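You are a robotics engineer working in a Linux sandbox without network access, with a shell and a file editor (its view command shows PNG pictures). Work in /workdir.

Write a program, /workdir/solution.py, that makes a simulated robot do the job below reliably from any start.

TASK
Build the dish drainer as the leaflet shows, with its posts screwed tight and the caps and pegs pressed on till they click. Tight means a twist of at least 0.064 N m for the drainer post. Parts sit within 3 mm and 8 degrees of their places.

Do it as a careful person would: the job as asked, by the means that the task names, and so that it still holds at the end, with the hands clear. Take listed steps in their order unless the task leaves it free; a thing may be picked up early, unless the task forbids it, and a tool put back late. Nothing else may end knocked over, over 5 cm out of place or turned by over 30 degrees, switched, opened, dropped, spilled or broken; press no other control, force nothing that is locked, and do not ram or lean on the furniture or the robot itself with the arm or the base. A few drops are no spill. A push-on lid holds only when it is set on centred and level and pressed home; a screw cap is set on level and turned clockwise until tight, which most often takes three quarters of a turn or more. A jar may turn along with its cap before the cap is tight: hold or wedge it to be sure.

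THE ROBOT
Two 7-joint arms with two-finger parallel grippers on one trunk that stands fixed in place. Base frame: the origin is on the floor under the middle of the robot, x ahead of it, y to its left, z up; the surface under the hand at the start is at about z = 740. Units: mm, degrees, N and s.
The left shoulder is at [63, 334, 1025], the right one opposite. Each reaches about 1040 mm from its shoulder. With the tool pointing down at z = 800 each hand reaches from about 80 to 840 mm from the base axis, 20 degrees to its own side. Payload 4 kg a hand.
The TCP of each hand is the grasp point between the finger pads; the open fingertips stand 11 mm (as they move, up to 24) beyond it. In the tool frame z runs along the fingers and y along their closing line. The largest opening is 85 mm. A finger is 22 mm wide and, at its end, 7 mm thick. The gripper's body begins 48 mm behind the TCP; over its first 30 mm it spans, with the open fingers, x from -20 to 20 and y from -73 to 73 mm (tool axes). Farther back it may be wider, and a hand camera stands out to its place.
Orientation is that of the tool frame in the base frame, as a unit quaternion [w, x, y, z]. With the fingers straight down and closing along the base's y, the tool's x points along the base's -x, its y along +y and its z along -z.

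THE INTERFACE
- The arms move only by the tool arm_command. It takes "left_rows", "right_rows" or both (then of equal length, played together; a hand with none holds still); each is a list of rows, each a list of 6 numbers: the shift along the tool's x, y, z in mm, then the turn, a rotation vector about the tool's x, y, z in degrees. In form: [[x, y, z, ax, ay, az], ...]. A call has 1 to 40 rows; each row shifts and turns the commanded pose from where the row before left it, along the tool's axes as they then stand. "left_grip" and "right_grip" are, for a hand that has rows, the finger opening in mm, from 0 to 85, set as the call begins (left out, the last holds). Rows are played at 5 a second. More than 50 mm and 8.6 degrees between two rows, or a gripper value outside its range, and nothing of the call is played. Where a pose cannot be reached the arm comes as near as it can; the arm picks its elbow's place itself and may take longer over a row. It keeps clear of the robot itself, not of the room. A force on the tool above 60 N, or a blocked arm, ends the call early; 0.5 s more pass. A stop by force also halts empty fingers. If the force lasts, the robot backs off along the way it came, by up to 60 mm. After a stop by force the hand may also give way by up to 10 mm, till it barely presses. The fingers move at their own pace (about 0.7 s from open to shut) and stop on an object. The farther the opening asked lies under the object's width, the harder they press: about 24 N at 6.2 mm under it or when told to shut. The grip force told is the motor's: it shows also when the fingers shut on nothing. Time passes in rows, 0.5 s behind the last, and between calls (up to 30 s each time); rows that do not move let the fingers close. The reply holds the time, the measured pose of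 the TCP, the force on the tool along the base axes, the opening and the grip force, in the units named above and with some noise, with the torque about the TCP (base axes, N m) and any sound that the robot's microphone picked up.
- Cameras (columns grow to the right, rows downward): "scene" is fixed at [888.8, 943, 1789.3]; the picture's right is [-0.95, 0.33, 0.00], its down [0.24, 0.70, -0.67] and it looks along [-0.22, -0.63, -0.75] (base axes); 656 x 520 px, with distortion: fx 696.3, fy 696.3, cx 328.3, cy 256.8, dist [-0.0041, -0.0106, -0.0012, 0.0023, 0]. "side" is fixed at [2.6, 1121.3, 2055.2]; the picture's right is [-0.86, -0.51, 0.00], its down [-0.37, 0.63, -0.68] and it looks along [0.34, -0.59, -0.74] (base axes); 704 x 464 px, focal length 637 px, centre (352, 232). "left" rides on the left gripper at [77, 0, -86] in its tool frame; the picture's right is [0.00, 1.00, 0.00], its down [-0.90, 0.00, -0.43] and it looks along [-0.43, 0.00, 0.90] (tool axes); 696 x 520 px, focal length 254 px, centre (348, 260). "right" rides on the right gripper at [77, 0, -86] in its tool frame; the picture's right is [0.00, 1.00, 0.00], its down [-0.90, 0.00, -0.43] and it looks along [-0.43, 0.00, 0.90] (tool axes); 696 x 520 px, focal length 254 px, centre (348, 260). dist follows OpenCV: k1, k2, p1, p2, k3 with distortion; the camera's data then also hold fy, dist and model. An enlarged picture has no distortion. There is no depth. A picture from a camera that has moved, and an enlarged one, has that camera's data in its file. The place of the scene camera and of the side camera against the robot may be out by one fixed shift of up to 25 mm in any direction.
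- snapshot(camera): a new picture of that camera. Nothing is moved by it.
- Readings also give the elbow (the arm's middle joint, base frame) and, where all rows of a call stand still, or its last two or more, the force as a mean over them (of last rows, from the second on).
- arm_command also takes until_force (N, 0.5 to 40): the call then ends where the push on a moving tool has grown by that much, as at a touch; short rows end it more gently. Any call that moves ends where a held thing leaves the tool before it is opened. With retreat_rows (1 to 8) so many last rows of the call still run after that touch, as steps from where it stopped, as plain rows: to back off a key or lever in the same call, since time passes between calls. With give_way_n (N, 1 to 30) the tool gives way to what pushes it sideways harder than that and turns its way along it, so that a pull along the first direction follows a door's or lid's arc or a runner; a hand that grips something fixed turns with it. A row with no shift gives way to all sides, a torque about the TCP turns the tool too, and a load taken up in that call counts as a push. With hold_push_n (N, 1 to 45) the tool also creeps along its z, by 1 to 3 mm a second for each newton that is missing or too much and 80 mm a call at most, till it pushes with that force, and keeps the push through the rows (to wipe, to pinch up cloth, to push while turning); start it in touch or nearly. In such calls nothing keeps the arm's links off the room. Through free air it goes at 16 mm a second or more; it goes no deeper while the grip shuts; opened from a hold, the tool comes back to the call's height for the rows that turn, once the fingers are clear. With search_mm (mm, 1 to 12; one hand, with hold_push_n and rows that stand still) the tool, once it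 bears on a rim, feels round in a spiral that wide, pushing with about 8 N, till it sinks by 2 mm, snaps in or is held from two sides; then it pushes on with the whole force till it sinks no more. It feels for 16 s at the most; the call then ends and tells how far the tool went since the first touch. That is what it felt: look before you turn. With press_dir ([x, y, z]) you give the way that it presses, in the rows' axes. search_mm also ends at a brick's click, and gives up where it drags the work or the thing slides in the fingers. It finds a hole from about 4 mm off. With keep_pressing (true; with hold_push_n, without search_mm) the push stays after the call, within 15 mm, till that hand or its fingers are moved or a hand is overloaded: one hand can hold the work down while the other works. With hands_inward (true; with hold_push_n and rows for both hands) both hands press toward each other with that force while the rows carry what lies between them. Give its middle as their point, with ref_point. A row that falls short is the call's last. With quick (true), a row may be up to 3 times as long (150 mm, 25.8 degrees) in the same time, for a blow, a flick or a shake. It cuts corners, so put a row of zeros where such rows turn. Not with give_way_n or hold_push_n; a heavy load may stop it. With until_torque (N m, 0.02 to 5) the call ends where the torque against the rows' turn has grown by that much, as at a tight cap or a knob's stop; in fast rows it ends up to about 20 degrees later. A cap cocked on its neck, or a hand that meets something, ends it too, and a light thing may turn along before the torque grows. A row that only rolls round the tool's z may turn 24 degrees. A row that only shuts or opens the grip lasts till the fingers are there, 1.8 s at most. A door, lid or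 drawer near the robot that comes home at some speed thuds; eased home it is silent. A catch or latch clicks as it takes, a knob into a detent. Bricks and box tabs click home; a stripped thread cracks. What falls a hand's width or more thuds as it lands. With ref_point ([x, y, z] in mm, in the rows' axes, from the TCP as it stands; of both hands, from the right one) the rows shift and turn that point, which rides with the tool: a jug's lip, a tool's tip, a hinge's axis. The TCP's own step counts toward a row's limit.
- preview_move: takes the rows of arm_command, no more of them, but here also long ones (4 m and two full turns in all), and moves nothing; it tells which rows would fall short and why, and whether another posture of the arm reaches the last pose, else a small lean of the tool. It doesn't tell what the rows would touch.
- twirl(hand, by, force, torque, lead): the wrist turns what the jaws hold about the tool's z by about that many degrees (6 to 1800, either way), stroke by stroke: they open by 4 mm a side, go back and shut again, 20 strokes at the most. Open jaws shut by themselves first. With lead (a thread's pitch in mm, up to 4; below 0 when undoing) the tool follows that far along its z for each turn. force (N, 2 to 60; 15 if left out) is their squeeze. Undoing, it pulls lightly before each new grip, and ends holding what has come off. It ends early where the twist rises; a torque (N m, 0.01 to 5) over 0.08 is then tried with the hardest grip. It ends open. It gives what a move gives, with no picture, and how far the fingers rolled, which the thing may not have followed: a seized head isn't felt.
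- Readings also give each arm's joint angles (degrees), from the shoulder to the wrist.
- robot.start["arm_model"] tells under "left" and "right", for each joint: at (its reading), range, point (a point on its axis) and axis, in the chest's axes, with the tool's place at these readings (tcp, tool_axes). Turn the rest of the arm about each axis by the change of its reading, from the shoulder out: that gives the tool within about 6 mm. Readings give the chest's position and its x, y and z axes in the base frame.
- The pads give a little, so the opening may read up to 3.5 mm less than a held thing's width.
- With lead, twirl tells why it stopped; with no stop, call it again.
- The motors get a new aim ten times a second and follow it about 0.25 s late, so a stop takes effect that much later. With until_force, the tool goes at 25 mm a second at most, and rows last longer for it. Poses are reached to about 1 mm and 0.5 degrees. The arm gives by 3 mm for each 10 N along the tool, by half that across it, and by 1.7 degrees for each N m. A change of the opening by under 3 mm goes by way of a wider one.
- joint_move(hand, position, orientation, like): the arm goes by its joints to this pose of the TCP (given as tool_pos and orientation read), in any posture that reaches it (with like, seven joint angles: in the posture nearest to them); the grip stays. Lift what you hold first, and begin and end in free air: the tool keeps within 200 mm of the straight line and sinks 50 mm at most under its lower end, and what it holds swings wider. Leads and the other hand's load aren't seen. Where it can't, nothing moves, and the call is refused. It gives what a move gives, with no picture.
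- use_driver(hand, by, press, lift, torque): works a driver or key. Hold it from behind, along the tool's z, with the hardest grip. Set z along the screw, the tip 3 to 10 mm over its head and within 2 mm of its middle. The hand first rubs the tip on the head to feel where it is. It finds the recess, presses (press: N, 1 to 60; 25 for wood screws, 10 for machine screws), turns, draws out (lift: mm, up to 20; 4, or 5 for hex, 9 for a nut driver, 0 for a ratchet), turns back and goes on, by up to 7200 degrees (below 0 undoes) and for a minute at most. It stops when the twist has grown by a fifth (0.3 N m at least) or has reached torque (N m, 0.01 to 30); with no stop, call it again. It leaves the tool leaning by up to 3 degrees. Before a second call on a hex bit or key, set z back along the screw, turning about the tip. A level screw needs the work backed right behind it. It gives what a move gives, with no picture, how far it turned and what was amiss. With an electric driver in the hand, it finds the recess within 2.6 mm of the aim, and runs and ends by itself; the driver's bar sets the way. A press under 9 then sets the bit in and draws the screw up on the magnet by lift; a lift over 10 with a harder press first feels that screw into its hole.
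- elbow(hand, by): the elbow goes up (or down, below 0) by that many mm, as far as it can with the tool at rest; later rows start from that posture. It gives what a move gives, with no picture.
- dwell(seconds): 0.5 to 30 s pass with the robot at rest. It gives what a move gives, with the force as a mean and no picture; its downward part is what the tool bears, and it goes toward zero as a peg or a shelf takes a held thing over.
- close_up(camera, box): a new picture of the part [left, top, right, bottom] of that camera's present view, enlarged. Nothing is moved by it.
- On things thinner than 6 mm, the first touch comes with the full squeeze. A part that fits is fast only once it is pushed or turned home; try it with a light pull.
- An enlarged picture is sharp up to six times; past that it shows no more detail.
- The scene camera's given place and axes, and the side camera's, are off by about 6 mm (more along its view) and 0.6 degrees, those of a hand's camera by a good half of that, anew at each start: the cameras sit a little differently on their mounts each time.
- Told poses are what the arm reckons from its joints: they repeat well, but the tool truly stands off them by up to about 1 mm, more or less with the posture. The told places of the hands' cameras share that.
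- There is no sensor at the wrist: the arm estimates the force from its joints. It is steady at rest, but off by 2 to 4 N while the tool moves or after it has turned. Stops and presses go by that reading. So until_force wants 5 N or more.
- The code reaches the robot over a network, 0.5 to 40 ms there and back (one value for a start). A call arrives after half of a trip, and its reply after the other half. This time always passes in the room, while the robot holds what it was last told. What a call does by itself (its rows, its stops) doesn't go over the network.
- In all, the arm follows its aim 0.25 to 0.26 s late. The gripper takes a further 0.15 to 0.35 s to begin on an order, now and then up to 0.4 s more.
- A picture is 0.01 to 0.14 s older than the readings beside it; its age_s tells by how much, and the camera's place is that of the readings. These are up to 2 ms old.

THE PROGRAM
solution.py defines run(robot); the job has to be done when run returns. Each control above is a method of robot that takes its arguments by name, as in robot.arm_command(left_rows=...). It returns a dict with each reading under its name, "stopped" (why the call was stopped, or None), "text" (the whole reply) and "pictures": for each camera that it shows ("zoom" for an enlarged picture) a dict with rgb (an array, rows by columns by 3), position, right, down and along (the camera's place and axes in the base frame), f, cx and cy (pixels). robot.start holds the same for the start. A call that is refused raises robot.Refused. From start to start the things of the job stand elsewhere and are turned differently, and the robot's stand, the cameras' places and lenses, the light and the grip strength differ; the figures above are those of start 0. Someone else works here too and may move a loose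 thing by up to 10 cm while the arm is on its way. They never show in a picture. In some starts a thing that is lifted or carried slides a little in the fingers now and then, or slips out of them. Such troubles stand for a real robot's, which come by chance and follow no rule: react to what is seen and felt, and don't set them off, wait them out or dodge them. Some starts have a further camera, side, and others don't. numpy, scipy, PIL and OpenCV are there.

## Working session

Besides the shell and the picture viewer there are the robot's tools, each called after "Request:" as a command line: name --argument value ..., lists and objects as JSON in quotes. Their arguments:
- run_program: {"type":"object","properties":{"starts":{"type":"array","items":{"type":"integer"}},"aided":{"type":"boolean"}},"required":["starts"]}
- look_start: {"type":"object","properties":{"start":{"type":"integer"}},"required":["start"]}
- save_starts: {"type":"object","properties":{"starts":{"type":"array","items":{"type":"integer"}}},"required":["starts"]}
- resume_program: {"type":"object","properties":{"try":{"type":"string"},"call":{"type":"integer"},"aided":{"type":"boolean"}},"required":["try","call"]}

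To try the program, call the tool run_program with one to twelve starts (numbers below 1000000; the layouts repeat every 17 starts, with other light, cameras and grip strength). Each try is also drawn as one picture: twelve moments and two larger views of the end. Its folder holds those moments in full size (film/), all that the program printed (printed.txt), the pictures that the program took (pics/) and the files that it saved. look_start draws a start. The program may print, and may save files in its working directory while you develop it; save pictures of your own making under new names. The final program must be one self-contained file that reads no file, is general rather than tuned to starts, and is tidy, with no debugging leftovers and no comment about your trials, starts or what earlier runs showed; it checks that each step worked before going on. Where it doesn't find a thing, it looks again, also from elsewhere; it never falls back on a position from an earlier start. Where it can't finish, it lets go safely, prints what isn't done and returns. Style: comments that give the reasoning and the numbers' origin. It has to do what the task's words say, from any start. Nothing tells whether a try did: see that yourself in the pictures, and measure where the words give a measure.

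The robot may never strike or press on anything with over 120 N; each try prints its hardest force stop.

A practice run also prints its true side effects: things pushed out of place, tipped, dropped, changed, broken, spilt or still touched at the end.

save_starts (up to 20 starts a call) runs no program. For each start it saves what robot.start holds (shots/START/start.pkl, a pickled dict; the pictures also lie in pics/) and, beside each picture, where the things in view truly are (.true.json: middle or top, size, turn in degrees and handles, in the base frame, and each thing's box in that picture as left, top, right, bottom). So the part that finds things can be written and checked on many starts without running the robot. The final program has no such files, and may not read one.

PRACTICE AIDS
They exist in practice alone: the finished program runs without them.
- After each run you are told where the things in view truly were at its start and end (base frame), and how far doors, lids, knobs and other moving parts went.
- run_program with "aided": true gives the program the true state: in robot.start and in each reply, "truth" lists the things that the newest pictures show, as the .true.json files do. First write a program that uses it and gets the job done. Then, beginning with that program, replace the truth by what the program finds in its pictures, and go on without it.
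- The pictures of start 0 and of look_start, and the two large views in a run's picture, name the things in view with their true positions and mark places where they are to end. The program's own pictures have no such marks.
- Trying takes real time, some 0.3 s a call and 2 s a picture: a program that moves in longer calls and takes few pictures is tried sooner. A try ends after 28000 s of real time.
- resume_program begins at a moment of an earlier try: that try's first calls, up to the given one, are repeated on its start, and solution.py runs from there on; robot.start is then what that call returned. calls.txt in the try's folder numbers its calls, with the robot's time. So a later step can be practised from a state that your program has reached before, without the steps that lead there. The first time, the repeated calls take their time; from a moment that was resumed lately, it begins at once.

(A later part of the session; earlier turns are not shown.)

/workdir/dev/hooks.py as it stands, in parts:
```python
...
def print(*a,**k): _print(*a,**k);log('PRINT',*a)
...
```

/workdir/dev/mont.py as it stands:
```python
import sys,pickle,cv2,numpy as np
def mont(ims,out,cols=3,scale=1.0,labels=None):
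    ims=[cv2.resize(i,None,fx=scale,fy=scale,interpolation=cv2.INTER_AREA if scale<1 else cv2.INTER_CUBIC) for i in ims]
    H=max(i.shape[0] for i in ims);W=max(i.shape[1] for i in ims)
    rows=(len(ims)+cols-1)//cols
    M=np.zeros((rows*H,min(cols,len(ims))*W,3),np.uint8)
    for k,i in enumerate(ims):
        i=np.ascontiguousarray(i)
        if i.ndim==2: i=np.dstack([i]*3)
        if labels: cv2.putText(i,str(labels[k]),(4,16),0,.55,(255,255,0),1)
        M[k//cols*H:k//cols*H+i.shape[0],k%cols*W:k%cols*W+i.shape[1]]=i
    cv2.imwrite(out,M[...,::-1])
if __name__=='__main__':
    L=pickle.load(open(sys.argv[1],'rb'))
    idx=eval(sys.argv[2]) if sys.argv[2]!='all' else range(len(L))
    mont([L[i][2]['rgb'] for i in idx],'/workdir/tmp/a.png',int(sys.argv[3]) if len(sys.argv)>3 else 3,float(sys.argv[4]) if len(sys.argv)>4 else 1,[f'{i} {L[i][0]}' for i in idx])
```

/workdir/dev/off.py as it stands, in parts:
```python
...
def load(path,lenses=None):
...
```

```bash
cd /workdir; cat src/f_job.py; cat build.sh; ls dev runs; cat dev/hooks*.py 2>/dev/null | head -200
```

```text
# ---------------------------------------------------------------------------- the job

# seats:   poses on the base
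# entry:   how far above its seat a part first meets the drainer
# entered: a part that is lower than this has found its holes or pins
# force:   what pushes it home; it is less than makes it slide in the fingers
Step = namedtuple("Step", "shape seats entry entered force")
STEPS = (
    Step(HOOP, [pose((x, 0, 12)) @ spin(90) for x, _, _ in HOLES[::2]], 15.3, 11, 12),
    Step(POST, [pose((x, y, 18)) for x, y, _ in STUDS], 8.5, 5.8, 8),
    Step(SHELF, [SHELF_SEAT], 18, 12, 5),
    Step(CAP, [SHELF_SEAT @ pose((x, y, 4)) for x in (49, -49) for y in (-88, 88)], 14, 10, 20),
    Step(PEG, [SHELF_SEAT @ pose((0, y, 4)) for y in (-63, 63)], 10, 6.5, 20),
    Step(CUP, [SHELF_SEAT @ pose((0, 0, -58))], 62, 50, 5),
)
CLICKING = (CAP, PEG)
# A third over the 0.064 N m asked for; above 0.08, twirl also tries it with its hardest grip.
TIGHT = 0.085
# The stud's thread has a pitch of 1 mm and takes three turns. Strokes give it half a turn more,
# or a whole one where twirl cannot finish the work.
PITCH, WINDING, CRANKING = 1, 1250, 1500
TRIES = 6


class Job:
    """Takes the parts to their seats."""

    def __init__(self, robot):
        self.arms = Arms(robot)
        self.bench = Bench(self.arms)
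        self.hand, self.part = HANDS[0], None       # the hand and the part in work
        self.held = self.width = None               # its pose in the tool frame, and its width
        self.clicks = 0                             # the count of clicks before it went on
        self.seats = {}                             # for each shape, in the order of filling

    @property
    def tool(self):
        return self.arms.tool(self.hand)

    @property
    def clicked(self):
        return self.arms.clicks > self.clicks

    def miss(self, seat, T):
        """How far a part at this pose is from its seat: sideways, upward, and in its lean."""
        offset = inverse(self.bench.base @ seat) @ T
        return norm(offset[:2, 3]), offset[2, 3], lean_of(offset)

    def sits(self, seat, T, height=4):
        """Whether a part is in its seat. The seat allows it less play than this, and a part
        that has missed it stands on a rim, 8 mm or more too high."""
        aside, above, lean = self.miss(seat, T)
        return aside < 4 and above < height and lean < 7

    # -- choosing

    def prepare(self):
        """Seats are filled from the far end on, so that little is carried over what is fitted."""
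        self.bench.survey()
        for shape, seats, *_ in STEPS:
            ends = self.bench.base @ np.array([seats[0], seats[-1]])
            first, last = sum((norm(ends[:, :3, 3] - part.centre) for part in self.bench.parts(shape)),
                              np.zeros(2))
            self.seats[shape] = seats if first >= last else seats[::-1]

    def choose(self, shape, goal):
        """Picks the next part and has a fresh look at it: one that is at the goal already or in
        the way on the drainer, else one that has given no trouble, stands upright and is near."""
        def trouble(part):
            distance = norm(part.pose[:3, 3] - goal[:3, 3])
            in_the_way = (np.abs(moved(inverse(bench.base), [part.centre])) < (170, 120, 250)).all()
            return distance > 30, part.tries - 2 * in_the_way, lean_of(part.pose) > 10, distance

        bench, parts = self.bench, self.bench.parts(shape)
        self.part = (bench.locate(min(parts, key=trouble)) if parts
                     else bench.seek(shape, bench.look_round()))
        if self.part is None:
            raise Setback(f"no {shape.name} was found")
        self.part.tries += 1

    def free_places(self, rests):
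        """Poses for the part on the bare table with room all round, those between the arms first."""
        shape = self.part.shape
        bare = (self.bench.terrain(self.part).heights <= TABLE) & (self.bench.table > 0)
        room = CELL * cv2.distanceTransform(bare.astype(np.uint8), cv2.DIST_L2, 5) - shape.radius
        spots = CORNER + CELL * np.moveaxis(np.indices(GRID), 0, -1)
        costs = np.where(room > 12, norm(spots - (450, 0)) - 4 * np.minimum(room, 55), np.inf)
        places = []
        for _ in range(6):
            if np.isfinite(costs.min()):
                spot = spots.reshape(-1, 2)[costs.argmin()]
                costs[around(spot, 130) > 0] = np.inf
                places += [pose((*spot, TABLE)) @ spin(yaw) @ pose(shape.centre(rest) * (-1, -1, 0)) @ rest
                           for rest, period in rests for yaw in range(0, max(period, 1), 60)]
        return places

    def stable_places(self):
        """A hoop has to lie, as it can't stand on its own."""
        shape = self.part.shape
        return self.free_places(shape.rests[1:] if shape is HOOP else shape.rests[:2])

    def plan(self, goal, entry):
        """A move to the goal, else to a place on the table from which there is one, else just out."""
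        part, shape, terrain = self.part, self.part.shape, self.bench.terrain(self.part)
        tools = {hand: self.arms.tool(hand) for hand in HANDS}
        first, again = itertools.tee(grasps(shape, part.pose, terrain, part.failed))
        move = plan_move(shape, first, goal, terrain, tools, entry)
        if move:
            return move
        options = list(again)
        for place in self.stable_places():
            move = plan_move(shape, options, place, terrain, tools, 0)
            if move and plan_move(shape, grasps(shape, place, terrain), goal, terrain, tools, entry):
                return move
        move = plan_rescue(shape, part.pose, terrain, part.failed)
        if move is None:
            raise Setback(f"the fingers can't get at the {shape.name}")
        return move

    # -- taking and carrying

    def take(self, move):
        arms, bench, part, shape = self.arms, self.bench, self.part, self.part.shape
        self.hand = hand = move.hand
        held, opening = inverse(move.pick) @ part.pose, min(move.grip.width + move.gap, 85)
        tips = moved(move.pick, gripper_points(round(opening))[0])[:, 2].min()
        rise = moved(part.pose, shape.vertices)[:, 2].max() + 15 - tips
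        part.failed.append(move)
        bench.move(hand, raised(move.pick, rise), opening)

        # A last look, in case the part has been moved while the hand was on its way.
        view = arms.look(hand, moved(part.pose, shape.vertices))
        found = fit(shape, part.pose, [view], (1.5, 1.5, 0.3, 0.3, 0.3, 1), known=bench.screens(part))
        if found.seen > 10:
            if found.agreement < 0.45 or apart(found.pose, part.pose)[0] > 4:
                raise Setback(f"the {shape.name} is not where it was")
            part.pose = found.pose
        pick = part.pose @ inverse(held)
        arms.settle(hand, raised(pick, rise), 1)
        arms.lower(hand, rise, SLOW)
        if self.tool[2, 3] - pick[2, 3] > 4:
            raise Setback(f"the fingers met something above the {shape.name}")

        # The fingers centre the part along their closing line, and only along that.
        self.held, self.width = inverse(self.tool) @ part.pose, move.grip.width
        self.held[1, 3] -= (inverse(self.tool) @ pick)[1, 3]
        bench.busy = hand
        arms.set_fingers(hand, 0)
        self.check_hold()
        part.failed.pop()
        # The rack's holes are 15 mm deep; the part is drawn out slowly so that it doesn't jam.
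        arms.follow(hand, [raised(self.tool, 24)], SLOW)
        self.check_hold()

    def check_hold(self):
        """The pads give by up to 3.5 mm; empty fingers read under 0.8 mm."""
        self.part.pose = self.tool @ self.held
        if not max(self.width - 4.5, 0.8) < self.arms.opening(self.hand) < self.width + 3:
            raise Setback(f"the {self.part.shape.name} is not in the fingers")

    def carry(self, goals, entry, height):
        """Brings the held part to this height over the nearest goal that it can be set on."""
        bench, part = self.bench, self.part
        place = plan_place(self.hand, self.tool, part.shape, self.held, self.width, goals,
                           bench.terrain(part), entry) if goals else None
        if place is None:
            raise Setback(f"held like this, the {part.shape.name} does not get to its place")
        place = raised(place, height)
        distance, angle = apart(self.tool, place)
        if distance > 30 or angle > 20:
            bench.move(self.hand, place, load=moved(self.held, shape_points(part.shape)), without=part)
        else:
            self.arms.settle(self.hand, place)
        self.check_hold()

    def look_at_held(self):
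        """Measures how the part sits in the fingers, and where the drainer is."""
        part, shape = self.part, self.part.shape
        self.check_hold()
        views, known = self.bench.close_views(self.hand, part), self.bench.screens(part)
        # A cap's outline hardly shows how it is turned; the grasp tells that better.
        turns = np.array([1.5, 2.5, 1]) * (0.3 if shape is CAP else 1)
        found = fit(shape, part.pose, views, (2, 0.5, 1.5, *turns), self.tool, known)
        if found.agreement < 0.75:
            # It may have slid: down, or round the line between the pads.
            pads = self.tool @ pose((0, 0, finger_reach(self.width) - 12))
            guesses = [raised(pads @ pose(turn=(0, swing, 0)) @ inverse(pads) @ part.pose, -drop)
                       for swing in ((0,) if shape is CAP else (0, 12, -12, 30, -30))
                       for drop in (0, 8, 16)]
            slid = max((fit(shape, guess, views, (4, 0.8, 4, *2 * turns), self.tool, known)
                        for guess in guesses), key=merit)
            if slid.agreement > found.agreement + 0.15:
                found = slid
        if found.agreement > 0.45:
            part.pose, self.held = found.pose, inverse(self.tool) @ found.pose

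    def let_go(self):
        self.part.pose = self.tool @ self.held
        self.arms.set_fingers(self.hand, self.width + LEAVE_GAP)
        self.bench.busy = None
        self.arms.rise(self.hand, 45)

    def put_down(self, places):
        self.carry(places, 0, 20)
        self.arms.lower(self.hand, 21)
        self.let_go()

    # -- fitting

    def hover(self, step, seat):
        goal = self.bench.base @ seat
        self.carry([goal], step.entry, step.entry + 25)
        self.bench.post_watcher(self.hand, self.part, step.shape.centre(raised(goal, step.entry)))

    def insert(self, step, seat):
        """Lowers the held part into its seat and presses it down."""
        arms, hand = self.arms, self.hand

        def height():
            return self.miss(seat, self.tool @ self.held)[1]

        self.hover(step, seat)
        for _ in range(6):
            self.look_at_held()
            aside, _, lean = self.miss(seat, self.part.pose)
            if aside > 5 or lean > 5:
                self.hover(step, seat)
                continue
            self.carry([self.bench.base @ seat], step.entry, step.entry + 6)
            self.clicks = arms.clicks
            arms.lower(hand, height() + 1)
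            if height() > step.entered:
                arms.press(hand, 8, 2, search_mm=4)
            if height() < step.entered:
                if not self.clicked:
                    arms.press(hand, step.force, 2)
                # It may have slid in the fingers instead. A click rules that out, and so does
                # the cup's long way down; the other parts are looked at.
                if step.shape in (HOOP, POST, SHELF):
                    self.look_at_held()
                self.check_hold()
                if self.clicked or self.sits(seat, self.part.pose, step.entered):
                    return
            arms.rise(hand, step.entry + 25 - height())
        raise Setback(f"the {step.shape.name} does not enter its seat")

    def bring(self, step, seat):
        """Takes the part to its seat, if need be by way of a place where it is gripped anew."""
        goal = self.bench.base @ seat
        for _ in range(4):
            move = self.plan(goal, step.entry)
            self.take(move)
            if move.goal is goal:
                self.insert(step, seat)
                self.let_go()
                return
            if move.goal is None:
                self.set_aside()
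            else:
                self.put_down([move.goal])
            if not self.bench.examine(self.part):
                break
        raise Setback(f"the {step.shape.name} did not stay as it was set down")

    def press_home(self, shape, seat):
        """Presses a part that sits on its pin with the shut fingertips, harder if it doesn't click."""
        arms, bench = self.arms, self.bench
        top, terrain = shape.vertices[:, 2].max(), bench.terrain(self.part)
        for slant, hand in itertools.product(SLANTS, (self.hand, OTHER[self.hand])):
            touch = inverse(grip((0, 0, top), 0, 0, slant).tool)
            place = plan_place(hand, arms.tool(hand), shape, touch, 0, [bench.base @ seat], terrain, 1)
            if place is not None:
                self.hand = hand
                bench.move(hand, raised(place, 22), 0)
                arms.settle(hand, raised(place, 18))
                arms.lower(hand, 20)
                for force in (30, 45):
                    if not self.clicked:
                        arms.press(hand, force, 2)
                arms.rise(hand, 45)
                arms.set_fingers(hand, 40)
                return
        raise Setback(f"no hand can press on the {shape.name}")

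    def wind(self, stroke, angle, squeezed, pace):
        """Turns the post by at least this angle, stroke by stroke. Once it is tight the pads
        slide on it, so the squeeze limits the twist."""
        arms, hand = self.arms, self.hand
        turning = raised(stroke, -np.arange(len(stroke)) * 10 / 360 * PITCH)
        for count in range(int(np.ceil(angle / 10 / (len(stroke) - 1)))):
            if count:
                arms.follow(hand, stroke[::-1], pace, rest=1)
            arms.settle(hand, stroke[0], 1.2)
            try:
                arms.set_fingers(hand, squeezed)
                if not 9.5 < arms.opening(hand) < 17:
                    raise Setback("the post is not between the fingers")
                arms.follow(hand, self.tool @ inverse(stroke[0]) @ turning, pace)
            finally:
                arms.set_fingers(hand, 14 + LEAVE_GAP)

    def screw(self, seat):
        """Turns the post on its stud clockwise; tells whether the wrist felt it get tight."""
        arms, post = self.arms, self.part
        post.pose = pose((*post.pose[:2, 3], TABLE + seat[2, 3]))
        hand, stroke = plan_stroke(post.pose, self.bench.terrain(post), self.hand)
        if hand is None:
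            raise Setback("no hand can turn the post")
        self.hand, upright = hand, lean_of(stroke[0]) > 177
        self.bench.move(hand, raised(stroke[0], 45), 14 + LEAVE_GAP)
        if arms.lower(hand, 42, SLOW):
            raise Setback("the fingers met something above the post")
        self.bench.strayed = True
        if upright:
            # twirl's strokes are short and slow, so it only does the end.
            self.wind(stroke, WINDING, 9, BRISK)
            third = len(stroke) // 3
            arms.follow(hand, stroke[:third:-1], BRISK, rest=1)
            arms.settle(hand, stroke[third + 1], 1)
            for _ in range(3):
                arms.call("twirl", hand=hand, by=720, force=20, torque=TIGHT, lead=PITCH)
                if "rose to the torque" in arms.now["text"]:
                    break
            else:
                raise Setback("the post does not get tight")
        else:
            self.wind(stroke, CRANKING, 0, STEADY)
        arms.rise(hand, 45)
        return upright

    def confirm(self, seat, height):
        """Checks that the part is in its seat: from where the hands are, else from closer by."""
        bench, part = self.bench, self.part
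        views = bench.close_views(self.hand, part)
        part.pose = bench.base @ seat
        found = fit(part.shape, part.pose, views, (2, 2, 3, 2, 2, 2), known=bench.screens(part))
        if not (found.agreement > 0.6 and self.sits(seat, found.pose, height)
                or bench.examine(part) and self.sits(seat, part.pose, height)):
            raise Setback(f"the {part.shape.name} is not home in its seat")

    def install(self, step, number):
        """One try at filling a seat."""
        bench, shape, seat = self.bench, step.shape, self.seats[step.shape][number]
        self.recover()
        self.choose(shape, bench.base @ seat)
        # After a setback the part may be in its seat already. A post may have been turned and
        # must stay there; a cap or peg that has not clicked is taken off and set on anew.
        if not self.sits(seat, self.part.pose, step.entered) or shape in CLICKING and not self.clicked:
            self.bring(step, seat)
        if shape in CLICKING:
            if not self.clicked:
                self.press_home(shape, seat)
            if not self.clicked:
                raise Setback(f"the {shape.name} does not click")
        elif shape is POST and not self.screw(seat):
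            # With no twist to go by, the height has to tell: a loose post stands 3 mm higher.
            self.confirm(seat, 1.8)
        else:
            self.confirm(seat, 4)
        bench.loose.remove(self.part)
        bench.fitted.append((shape, seat))
        self.part, self.clicks = None, self.arms.clicks

    def check_clicks(self):
        """If a cap or peg was heard to come off later on, all are pressed once more."""
        clicking = [(shape, seat) for shape, seat in self.bench.fitted if shape in CLICKING]
        for shape, seat in clicking:
            self.clicks = self.arms.clicks
            if self.clicks < len(clicking):
                self.press_home(shape, seat)
        if self.arms.clicks < len(clicking):
            raise Setback("a cap or peg has come loose")

    # -- setbacks

    def set_aside(self):
        """Frees the hand. What it holds is set down as it lies best, else as it is held,
        and at the worst right where it is."""
        arms, part = self.arms, self.part
        as_held = [(part.shape.set_down(self.tool @ self.held, 0), 360)]
        for places in self.stable_places(), self.free_places(as_held):
            with contextlib.suppress(Setback):
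                self.check_hold()
                self.put_down(places)
            if not self.bench.busy:
                return
        if arms.opening(self.hand) > 0.8:
            arms.lower(self.hand, self.tool[2, 3] - TABLE, SLOW)
        self.let_go()
        part.pose = part.shape.set_down(part.pose, min(self.bench.ground[cell_of(part.centre)], BOARD))

    def recover(self):
        """Puts things in order after a setback, and finds out where they are now."""
        if self.bench.busy:
            self.set_aside()
        if self.bench.strayed:
            self.bench.seek_drainer()
        part, self.part = self.part, None
        if part is not None:
            self.bench.locate(part)

    def persist(self, action):
        """Tries an action anew after each setback; tells whether it was done."""
        for _ in range(TRIES):
            try:
                action()
                return True
            # The other two come from sums on a picture that shows nothing to work on.
            except (Setback, ValueError, cv2.error) as setback:
                print(f"Setback: {setback}.")
        return False

    def withdraw(self):
        """Ends with empty hands, well clear of the work."""
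        if self.bench.busy:
            self.set_aside()
        for hand in HANDS:
            self.bench.move(hand, PARKED[hand])

    def build(self):
        """Does the tasks in their order, and returns the names of those that are left."""
        tasks = [("finding the parts", self.prepare)]
        tasks += [(f"{step.shape.name} {number + 1}", functools.partial(self.install, step, number))
                  for step in STEPS for number in range(len(step.seats))]
        tasks += [("making sure of the clicks", self.check_clicks)]
        while tasks and self.persist(tasks[0][1]):
            tasks.pop(0)
        if not self.persist(self.withdraw):
            tasks.append(("getting the hands clear", self.withdraw))
        return [name for name, _ in tasks]


def run(robot):
    left = Job(robot).build()
    print("Not done: " + ", ".join(left) + "." if left else "The dish drainer is built.")
#!/bin/bash
# ./build.sh            final program
# ./build.sh '{"stop":3}'   dev build with that config (stop, resume, drop{name:[k]}, height, aside, goon, omit)
cd /workdir; cat src/[a-f]_*.py > solution.py
if [ -n "$1" ]; then printf '\n\nCFG = %s\n' "$1" >> solution.py; cat dev/hooks.py >> solution.py; fi
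python3 -m py_compile solution.py && rm -rf __pycache__
dev:
cfg.json
e1.py
e2.py
e3.py
e4.py
e5.py
e6.py
g1.py
g2.py
g3.py
g4.py
g5.py
g6.py
hooks.py
lg.py
lib.py
mc.py
mock.py
mont.py
off.py
reach.py
show.py
t1.py
t10.py
t11.py
t12.py
t13.py
t14.py
t15.py
t16.py
t17.py
t18.py
t19.py
t2.py
t20.py
t21.py
t22.py
t23.py
t24.py
t3.py
t30.py
t31.py
t4.py
t5.py
t6.py
t7.py
t8.py
t9.py
vis0.py
xlib.py

runs:
002_start11
003_start11
004_start11
005_start11
006_start11
007_start11
008_start11
009_start11
010_start11
011_start0
011_start10
011_start14
011_start16
011_start4
011_start7
012_start16
013_start11
013_start3
014_start17
014_start20
014_start24
014_start33
015_start21
015_start23
015_start31
015_start50
016_start18
016_start23
016_start31
016_start50


# ======== DEV HOOKS
import pickle, os, time, sys, json, traceback, inspect, gzip
np.set_printoptions(precision=1, suppress=True, linewidth=200)
class D: n=0; t=0; pic=0; job=None; fit=0; views=[]; quiet=0; t0=time.time(); takes={}
LOG=open('log.txt','w',buffering=1)
def log(*a): _print('%4d %6.1f'%(D.n,D.t),*a,file=LOG)
_print=print
def print(*a,**k): _print(*a,**k);log('PRINT',*a)
def ps(T): return '%s %s'%(T[:3,3],turn_of(T))
def tl(T):
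    t,y=tilt_and_yaw(T);return '%s y%.0f t%s'%(T[:3,3],y,t[:2].round())
class Rob:
    def __init__(s,r): s.r=r;s.start=r.start;s.Refused=r.Refused
    def __getattr__(s,name):
        def f(**k):
            r=getattr(s.r,name)(**k);D.n+=1
            if name not in('snapshot','close_up'):
                D.t=r['t'];h=k.get('hand') or ('left' if 'left_rows' in k else 'right')
                ex=[l for l in r['text'].split('\n') if not l.startswith(('left_','right_','chest','t:')) and 'joints allow' not in l]
                w,x,y,z=r[h+'_orientation'];T=pose(r[h+'_tool_pos'],Rotation.from_quat([x,y,z,w]).as_rotvec(degrees=True))
                st=[fr.function for fr in inspect.stack(0)[2:9] if fr.function not in('ask','call','play','follow')][:2]
                log(h[0],'/'.join(st),len(k.get(h+'_rows',[])) or name,{a:b for a,b in k.items() if a in('hold_push_n','search_mm',h+'_grip')} or '',tl(T),'F',r[h+'_contact_force'],'w',r[h+'_gripper_width'],r[h+'_finger_force'],'j7 %.0f ey %.0f'%(r[h+'_joint angles'][6],r[h+'_elbow'][1]),'!! '+' | '.join(ex) if ex else '')
            elif 'heard' in r['text']: log('picture !!',r['text'][-80:])
            return r
        return f
_look=Arms.look
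def look(s,hand,points=None):
    v=_look(s,hand,points);v.n=D.n;v.hand=hand
    os.makedirs('v',exist_ok=True)
    pickle.dump(v.__dict__|{'lens':v.lens.__dict__,'signs':None},open('v/%04d.pkl'%D.n,'wb'))
    log('look',hand,'f%.0f'%v.focal);return v
Arms.look=look
SH={s.name:s for s in (BASE,HOOP,POST,CAP,PEG,CUP,SHELF,LEAFLET)}
_fit=fit
def fit(shape,guess,views,spread,axes=None,known=()):
    f=_fit(shape,guess,views,spread,axes,known);who=inspect.stack(0)[1].function
    if who=='<genexpr>': who='slid'
    if who not in('find','find_drainer','refit_cap'):
        D.fit+=1;d=shape.centre(f.pose)-shape.centre(guess);r=turn_of(f.pose@inverse(guess))
        if axes is not None: d,r=d@axes[:3,:3],r@axes[:3,:3]
        log('  fit#%d'%D.fit,who,shape.name,[v.n for v in views],'a%.2f n%d'%(f.agreement,f.count),'c',shape.centre(f.pose),'lean %.1f'%lean_of(f.pose),'d',d,r)
        os.makedirs('f',exist_ok=True)
        pickle.dump(dict(shape=shape.name,marks=shape.marks if shape.name not in SH else None,screens=shape.screens,guess=guess,views=[(v.n,v.told,v.hand_pieces[8:],v.lens.error) for v in views],spread=spread,axes=axes,known=[k.astype(np.float32) for k in known],pose=f.pose),open('f/%04d.pkl'%D.fit,'wb'))
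    return f
def fs(shape,f): return 'a%.2f n%d c%s lean %.0f'%(f.agreement,f.count,shape.centre(f.pose),lean_of(f.pose))
_find=find
def find(shape,views,area,known,wanted,fallen=False):
    t=time.time();r=_find(shape,views,area,known,wanted,fallen)
    log('  find',shape.name,fallen,[v.n for v in views][:4],'%.0fs'%(time.time()-t),' | '.join(fs(shape,f) for f in r));return r
find.__name__='find'
def wrap(cls,name,show):
    old=getattr(cls,name)
    def new(s,*a,**k):
        t=time.time();r=old(s,*a,**k);log('  >',name,show(s,r,*a,**k),'%.0fs'%(time.time()-t) if name=='plan' else '');return r
    setattr(cls,name,new)
wrap(Bench,'examine',lambda s,r,p:'%s %s c%s lean %.0f yaw %.0f'%(r,p.shape.name,p.centre,lean_of(p.pose),yaw_of(p.pose)))
wrap(Bench,'find_drainer',lambda s,r,*a:'%s %s'%(r,r and ps(s.base)))
wrap(Job,'plan',lambda s,m,goal,entry:(m.hand,round(m.cost,1),m.goal is goal or ('RESCUE' if m.goal is None else ps(m.goal)),tl(m.pick),ps(inverse(s.part.pose)@m.pick),m.gap))
wrap(Job,'sits',lambda s,r,seat,T,h=4:'%s %s %s'%(inspect.stack(0)[2].function,r,np.array(s.miss(seat,T))))
def state(j):
    b=j.bench
    return dict(n=D.n,table=b.table,ground=b.ground,base=b.base,leaflet=b.leaflet,loose=[(p.shape.name,p.pose) for p in b.loose],fitted=[(s.name,T) for s,T in b.fitted],lenses={h:l.__dict__ for h,l in j.arms.lenses.items()},clicks=j.arms.clicks,seats={k.name:v for k,v in j.seats.items()})
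def restore(j,S):
    b=j.bench;b.table,b.ground,b.base,b.leaflet=S['table'],S['ground'],S['base'],S['leaflet'];D.n=S['n']
    b.loose=[Part(SH[n],T) for n,T in S['loose']];b.fitted=[(SH[n],T) for n,T in S['fitted']];j.clicks=j.arms.clicks=S.get('clicks',0)
    for h in HANDS: j.arms.lenses[h].__dict__.update(S['lenses'][h])
    D.skip=len(b.fitted);j.prepare=lambda:None;j.seats={SH[k]:v for k,v in S['seats'].items()} if 'seats' in S else {t.shape:t.seats for t in STEPS}
D.skip=0
_install=Job.install
class Stop(BaseException): pass
def install(s,step,seat):
    D.number=seat
    if D.skip: D.skip-=1;return
    pickle.dump(state(s),gzip.open('state%04d.gz'%D.n,'wb'))
    log('==== install',step.shape.name,len(s.bench.fitted),'real %.0f'%(time.time()-D.t0))
    if not s.bench.fitted: log('parts',*['\n      %s %s lean %.0f'%(p.shape.name,p.centre,lean_of(p.pose)) for p in s.bench.loose],'\n base',ps(s.bench.base),'leaflet',ps(s.bench.leaflet),[ps(l.error) for l in s.arms.lenses.values()])
    if len(s.bench.fitted)>=CFG.get('stop',99): raise Stop
    if step.shape.name in CFG.get('omit',()): return
    return _install(s,step,seat)
Job.install=install
_take=Job.take
D.pending=None;D.dropped=set()
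def take(s,move):
    _take(s,move);key=(s.part.shape.name,D.number)
    if D.number in CFG.get('drop',{}).get(key[0],()) and key not in D.dropped:
        D.dropped.add(key);g=np.random.default_rng([int(abs(s.tool[0,3]*1000)),CFG.get('seed',0)]);D.pending=int(g.integers(*CFG.get('rows',(1,14))))
Job.take=take
_follow=Arms.follow
def follow(s,hand,poses,pace,opening=None,rest=0):
    j=D.job
    if D.pending is not None and j.bench.busy==hand:
        rows=rows_through(np.array([s.tool(hand),*poses]),pace)
        if len(rows)>D.pending:
            k,D.pending=D.pending,None
            if k: s.play(hand,rows[:k])
            log('DROP',j.part.shape.name,'at',j.part.shape.centre(s.tool(hand)@j.held))
            s.play(hand,rows[k:k+4],j.width+7);s.set_fingers(hand,0)
            raise Setback('injected drop')
        D.pending-=len(rows)
    return _follow(s,hand,poses,pace,opening,rest)
Arms.follow=follow
_let=Job.let_go
def let_go(s): D.pending=None;_let(s)
Job.let_go=let_go
_persist=Job.persist
def persist(s,action):
    def act():
        try: action()
        except (ValueError,cv2.error): print('FAULT',traceback.format_exc()[-700:]);raise
    r=_persist(s,act)
    if not r and CFG.get('goon'): print('GAVE UP, going on');return True
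    return r
Job.persist=persist
_init=Job.__init__
def init(s,robot):
    _init(s,Rob(robot));D.job=s
    if CFG.get('resume'): restore(s,pickle.load(gzip.open(CFG['resume'])))
Job.__init__=init
_run=run
def run(robot):
    try: _run(robot)
    except Stop: pass
    except Exception: _print(traceback.format_exc()[-900:]);log(traceback.format_exc())
    print('end t %.0f real %.0f calls %d'%(D.t,time.time()-D.t0,D.n))
```

```bash
cd /workdir; cat dev/lib.py; ls shots | head; python3 - <<'E'
import pickle,glob,numpy as np
f=sorted(glob.glob('shots/*/start.pkl'))[0]
s=pickle.load(open(f,'rb'))
for h in('left','right'):
    m=s['arm_model'][h]
    for k in m: print(h,k,m[k])
E
```

```text
import pickle,json,time,sys,glob,gzip,os
for f in sorted(glob.glob('/workdir/src/[a-f]_*.py')): exec(compile(open(f).read(),f,'exec'))
sys.path.insert(0,'/workdir/dev')
from mont import mont
np.set_printoptions(precision=2,suppress=True,linewidth=170)
SH={s.name:s for s in (BASE,HOOP,POST,CAP,PEG,CUP,SHELF,LEAFLET)}
def rdir(run): return glob.glob(f'/workdir/runs/{run}*')[0]
def getv(run,n):
    d=pickle.load(open(f'{rdir(run)}/v/{n:04d}.pkl','rb'));v=View.__new__(View);v.__dict__=d
    l=Lens();l.__dict__=d['lens'];v.lens=l;resign(v);return v
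def getf(run,k):
    F=pickle.load(open(f'{rdir(run)}/f/{k:04d}.pkl','rb'));V=[]
    for n,told,extra,err in F['views']:
        v=getv(run,n);v.told=told;v.hand_pieces=v.hand_pieces[:len(v.hand_pieces)]+list(extra);v.lens.error=err;V.append(v)
    F['views']=V;F['shape']=SH.get(F['shape']) or Shape('x','dark',[TRAY],marks=F['marks'],screens=F.get('screens',()));F['known']=[k.astype(float) for k in F['known']];return F
def draw(view,items,known=(),mask=True):
    im=view.rgb.copy()
    if mask:
        for c in cv2.findContours(view.fingers,cv2.RETR_LIST,cv2.CHAIN_APPROX_NONE)[0]: cv2.drawContours(im,[c],-1,(0,120,255),1)
    for shape,T in items:
        line=outline(shape,T,view,known)
        if len(line.points)<2: continue
        e,ok=find_edges(view,line,T,1.2)
        for u,k in zip(view.project(moved(T,line.points)),ok): cv2.circle(im,tuple(int(round(v)) for v in u),1,(0,255,0) if k else (255,255,0),-1)
    return im
def truth(s):
    D={}
    for f in glob.glob(f'/workdir/shots/{s%17}/pics/*.true.json'):
        for t in json.load(open(f))['things']: D[(t['name'],tuple(t['centre']))]=t
    return list(D.values())
def getbench(run,n=None):
    f=sorted(glob.glob(rdir(run)+'/state*.gz'))[0] if n is None else f'{rdir(run)}/state{n:04d}.gz'
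    S=pickle.load(gzip.open(f));b=Bench(None);b.table,b.ground,b.base,b.leaflet=S['table'],S['ground'],S['base'],S['leaflet']
    b.loose=[Part(SH[n],T) for n,T in S['loose']];b.fitted=[(SH[n],T) for n,T in S['fitted']];b.S=S;return b
def survey_views(run):
    b=getbench(run);V=[]
    for f in sorted(glob.glob(rdir(run)+'/v/*.pkl')):
        n=int(os.path.basename(f)[:4])
        if n>b.S['n']: break
        v=getv(run,n);v.lens.__dict__.update(b.S['lenses'][v.hand]);V.append(v)
    return b,V
RUNS14=['014_start17','014_start20','014_start24','014_start33']
def resign(v):
    light,red,warm=v.layers();v.signs=np.dstack([-light,(red-warm/2)/(light+12),red])
0
1
10
11
12
13
14
15
16
2
left at [35.37, 32.11, 62.45, 89.4, -29.1, 76.2, -149.54]
left range [[-175.0, 175.0], [-126.0, 126.0], [-175.0, 175.0], [2.0, 145.0], [-175.0, 175.0], [-117.0, 117.0], [-175.0, 175.0]]
left point [[60.0, 330.0, -128.4], [63.1, 334.4, 0.0], [158.0, 274.8, 178.2], [251.3, 204.9, 353.4], [428.0, 302.5, 301.0], [516.8, 354.6, 275.9], [517.3, 354.4, 108.5]]
left axis [[0.0, 0.0, -1.0], [0.5789, 0.8154, 0.0], [0.4334, -0.3077, 0.8471], [-0.3447, 0.8119, 0.4712], [0.8372, 0.4929, -0.2369], [-0.5077, 0.8616, -0.0014], [0.0022, -0.0004, -1.0]]
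left slides [False, False, False, False, False, False, False]
left tcp [517.6, 354.3, -33.6]
left tool_axes [[-1.0, -0.0008, -0.0022], [-0.0008, 1.0, -0.0004], [0.0022, -0.0004, -1.0]]
right at [0.18, 19.96, -37.88, 84.37, 12.33, 79.77, 141.52]
right range [[-175.0, 175.0], [-126.0, 126.0], [-175.0, 175.0], [2.0, 145.0], [-175.0, 175.0], [-117.0, 117.0], [-175.0, 175.0]]
right point [[60.0, -330.0, -128.4], [60.0, -335.4, 0.0], [131.9, -341.5, 197.7], [200.0, -336.3, 396.8], [356.8, -203.4, 361.5], [438.2, -138.3, 342.8], [438.4, -138.0, 175.4]]
right axis [[0.0, 0.0, 1.0], [-0.0031, 1.0, 0.0], [-0.3414, -0.0011, -0.9399], [-0.5796, 0.7875, 0.2097], [-0.7699, -0.6135, 0.1759], [-0.6233, 0.782, -0.0005], [-0.0017, -0.0006, 1.0]]
right slides [False, False, False, False, False, False, False]
right tcp [438.6, -137.9, 33.3]
right tool_axes [[-1.0, -0.0014, -0.0017], [-0.0014, 1.0, 0.0006], [0.0017, 0.0006, -1.0]]
```

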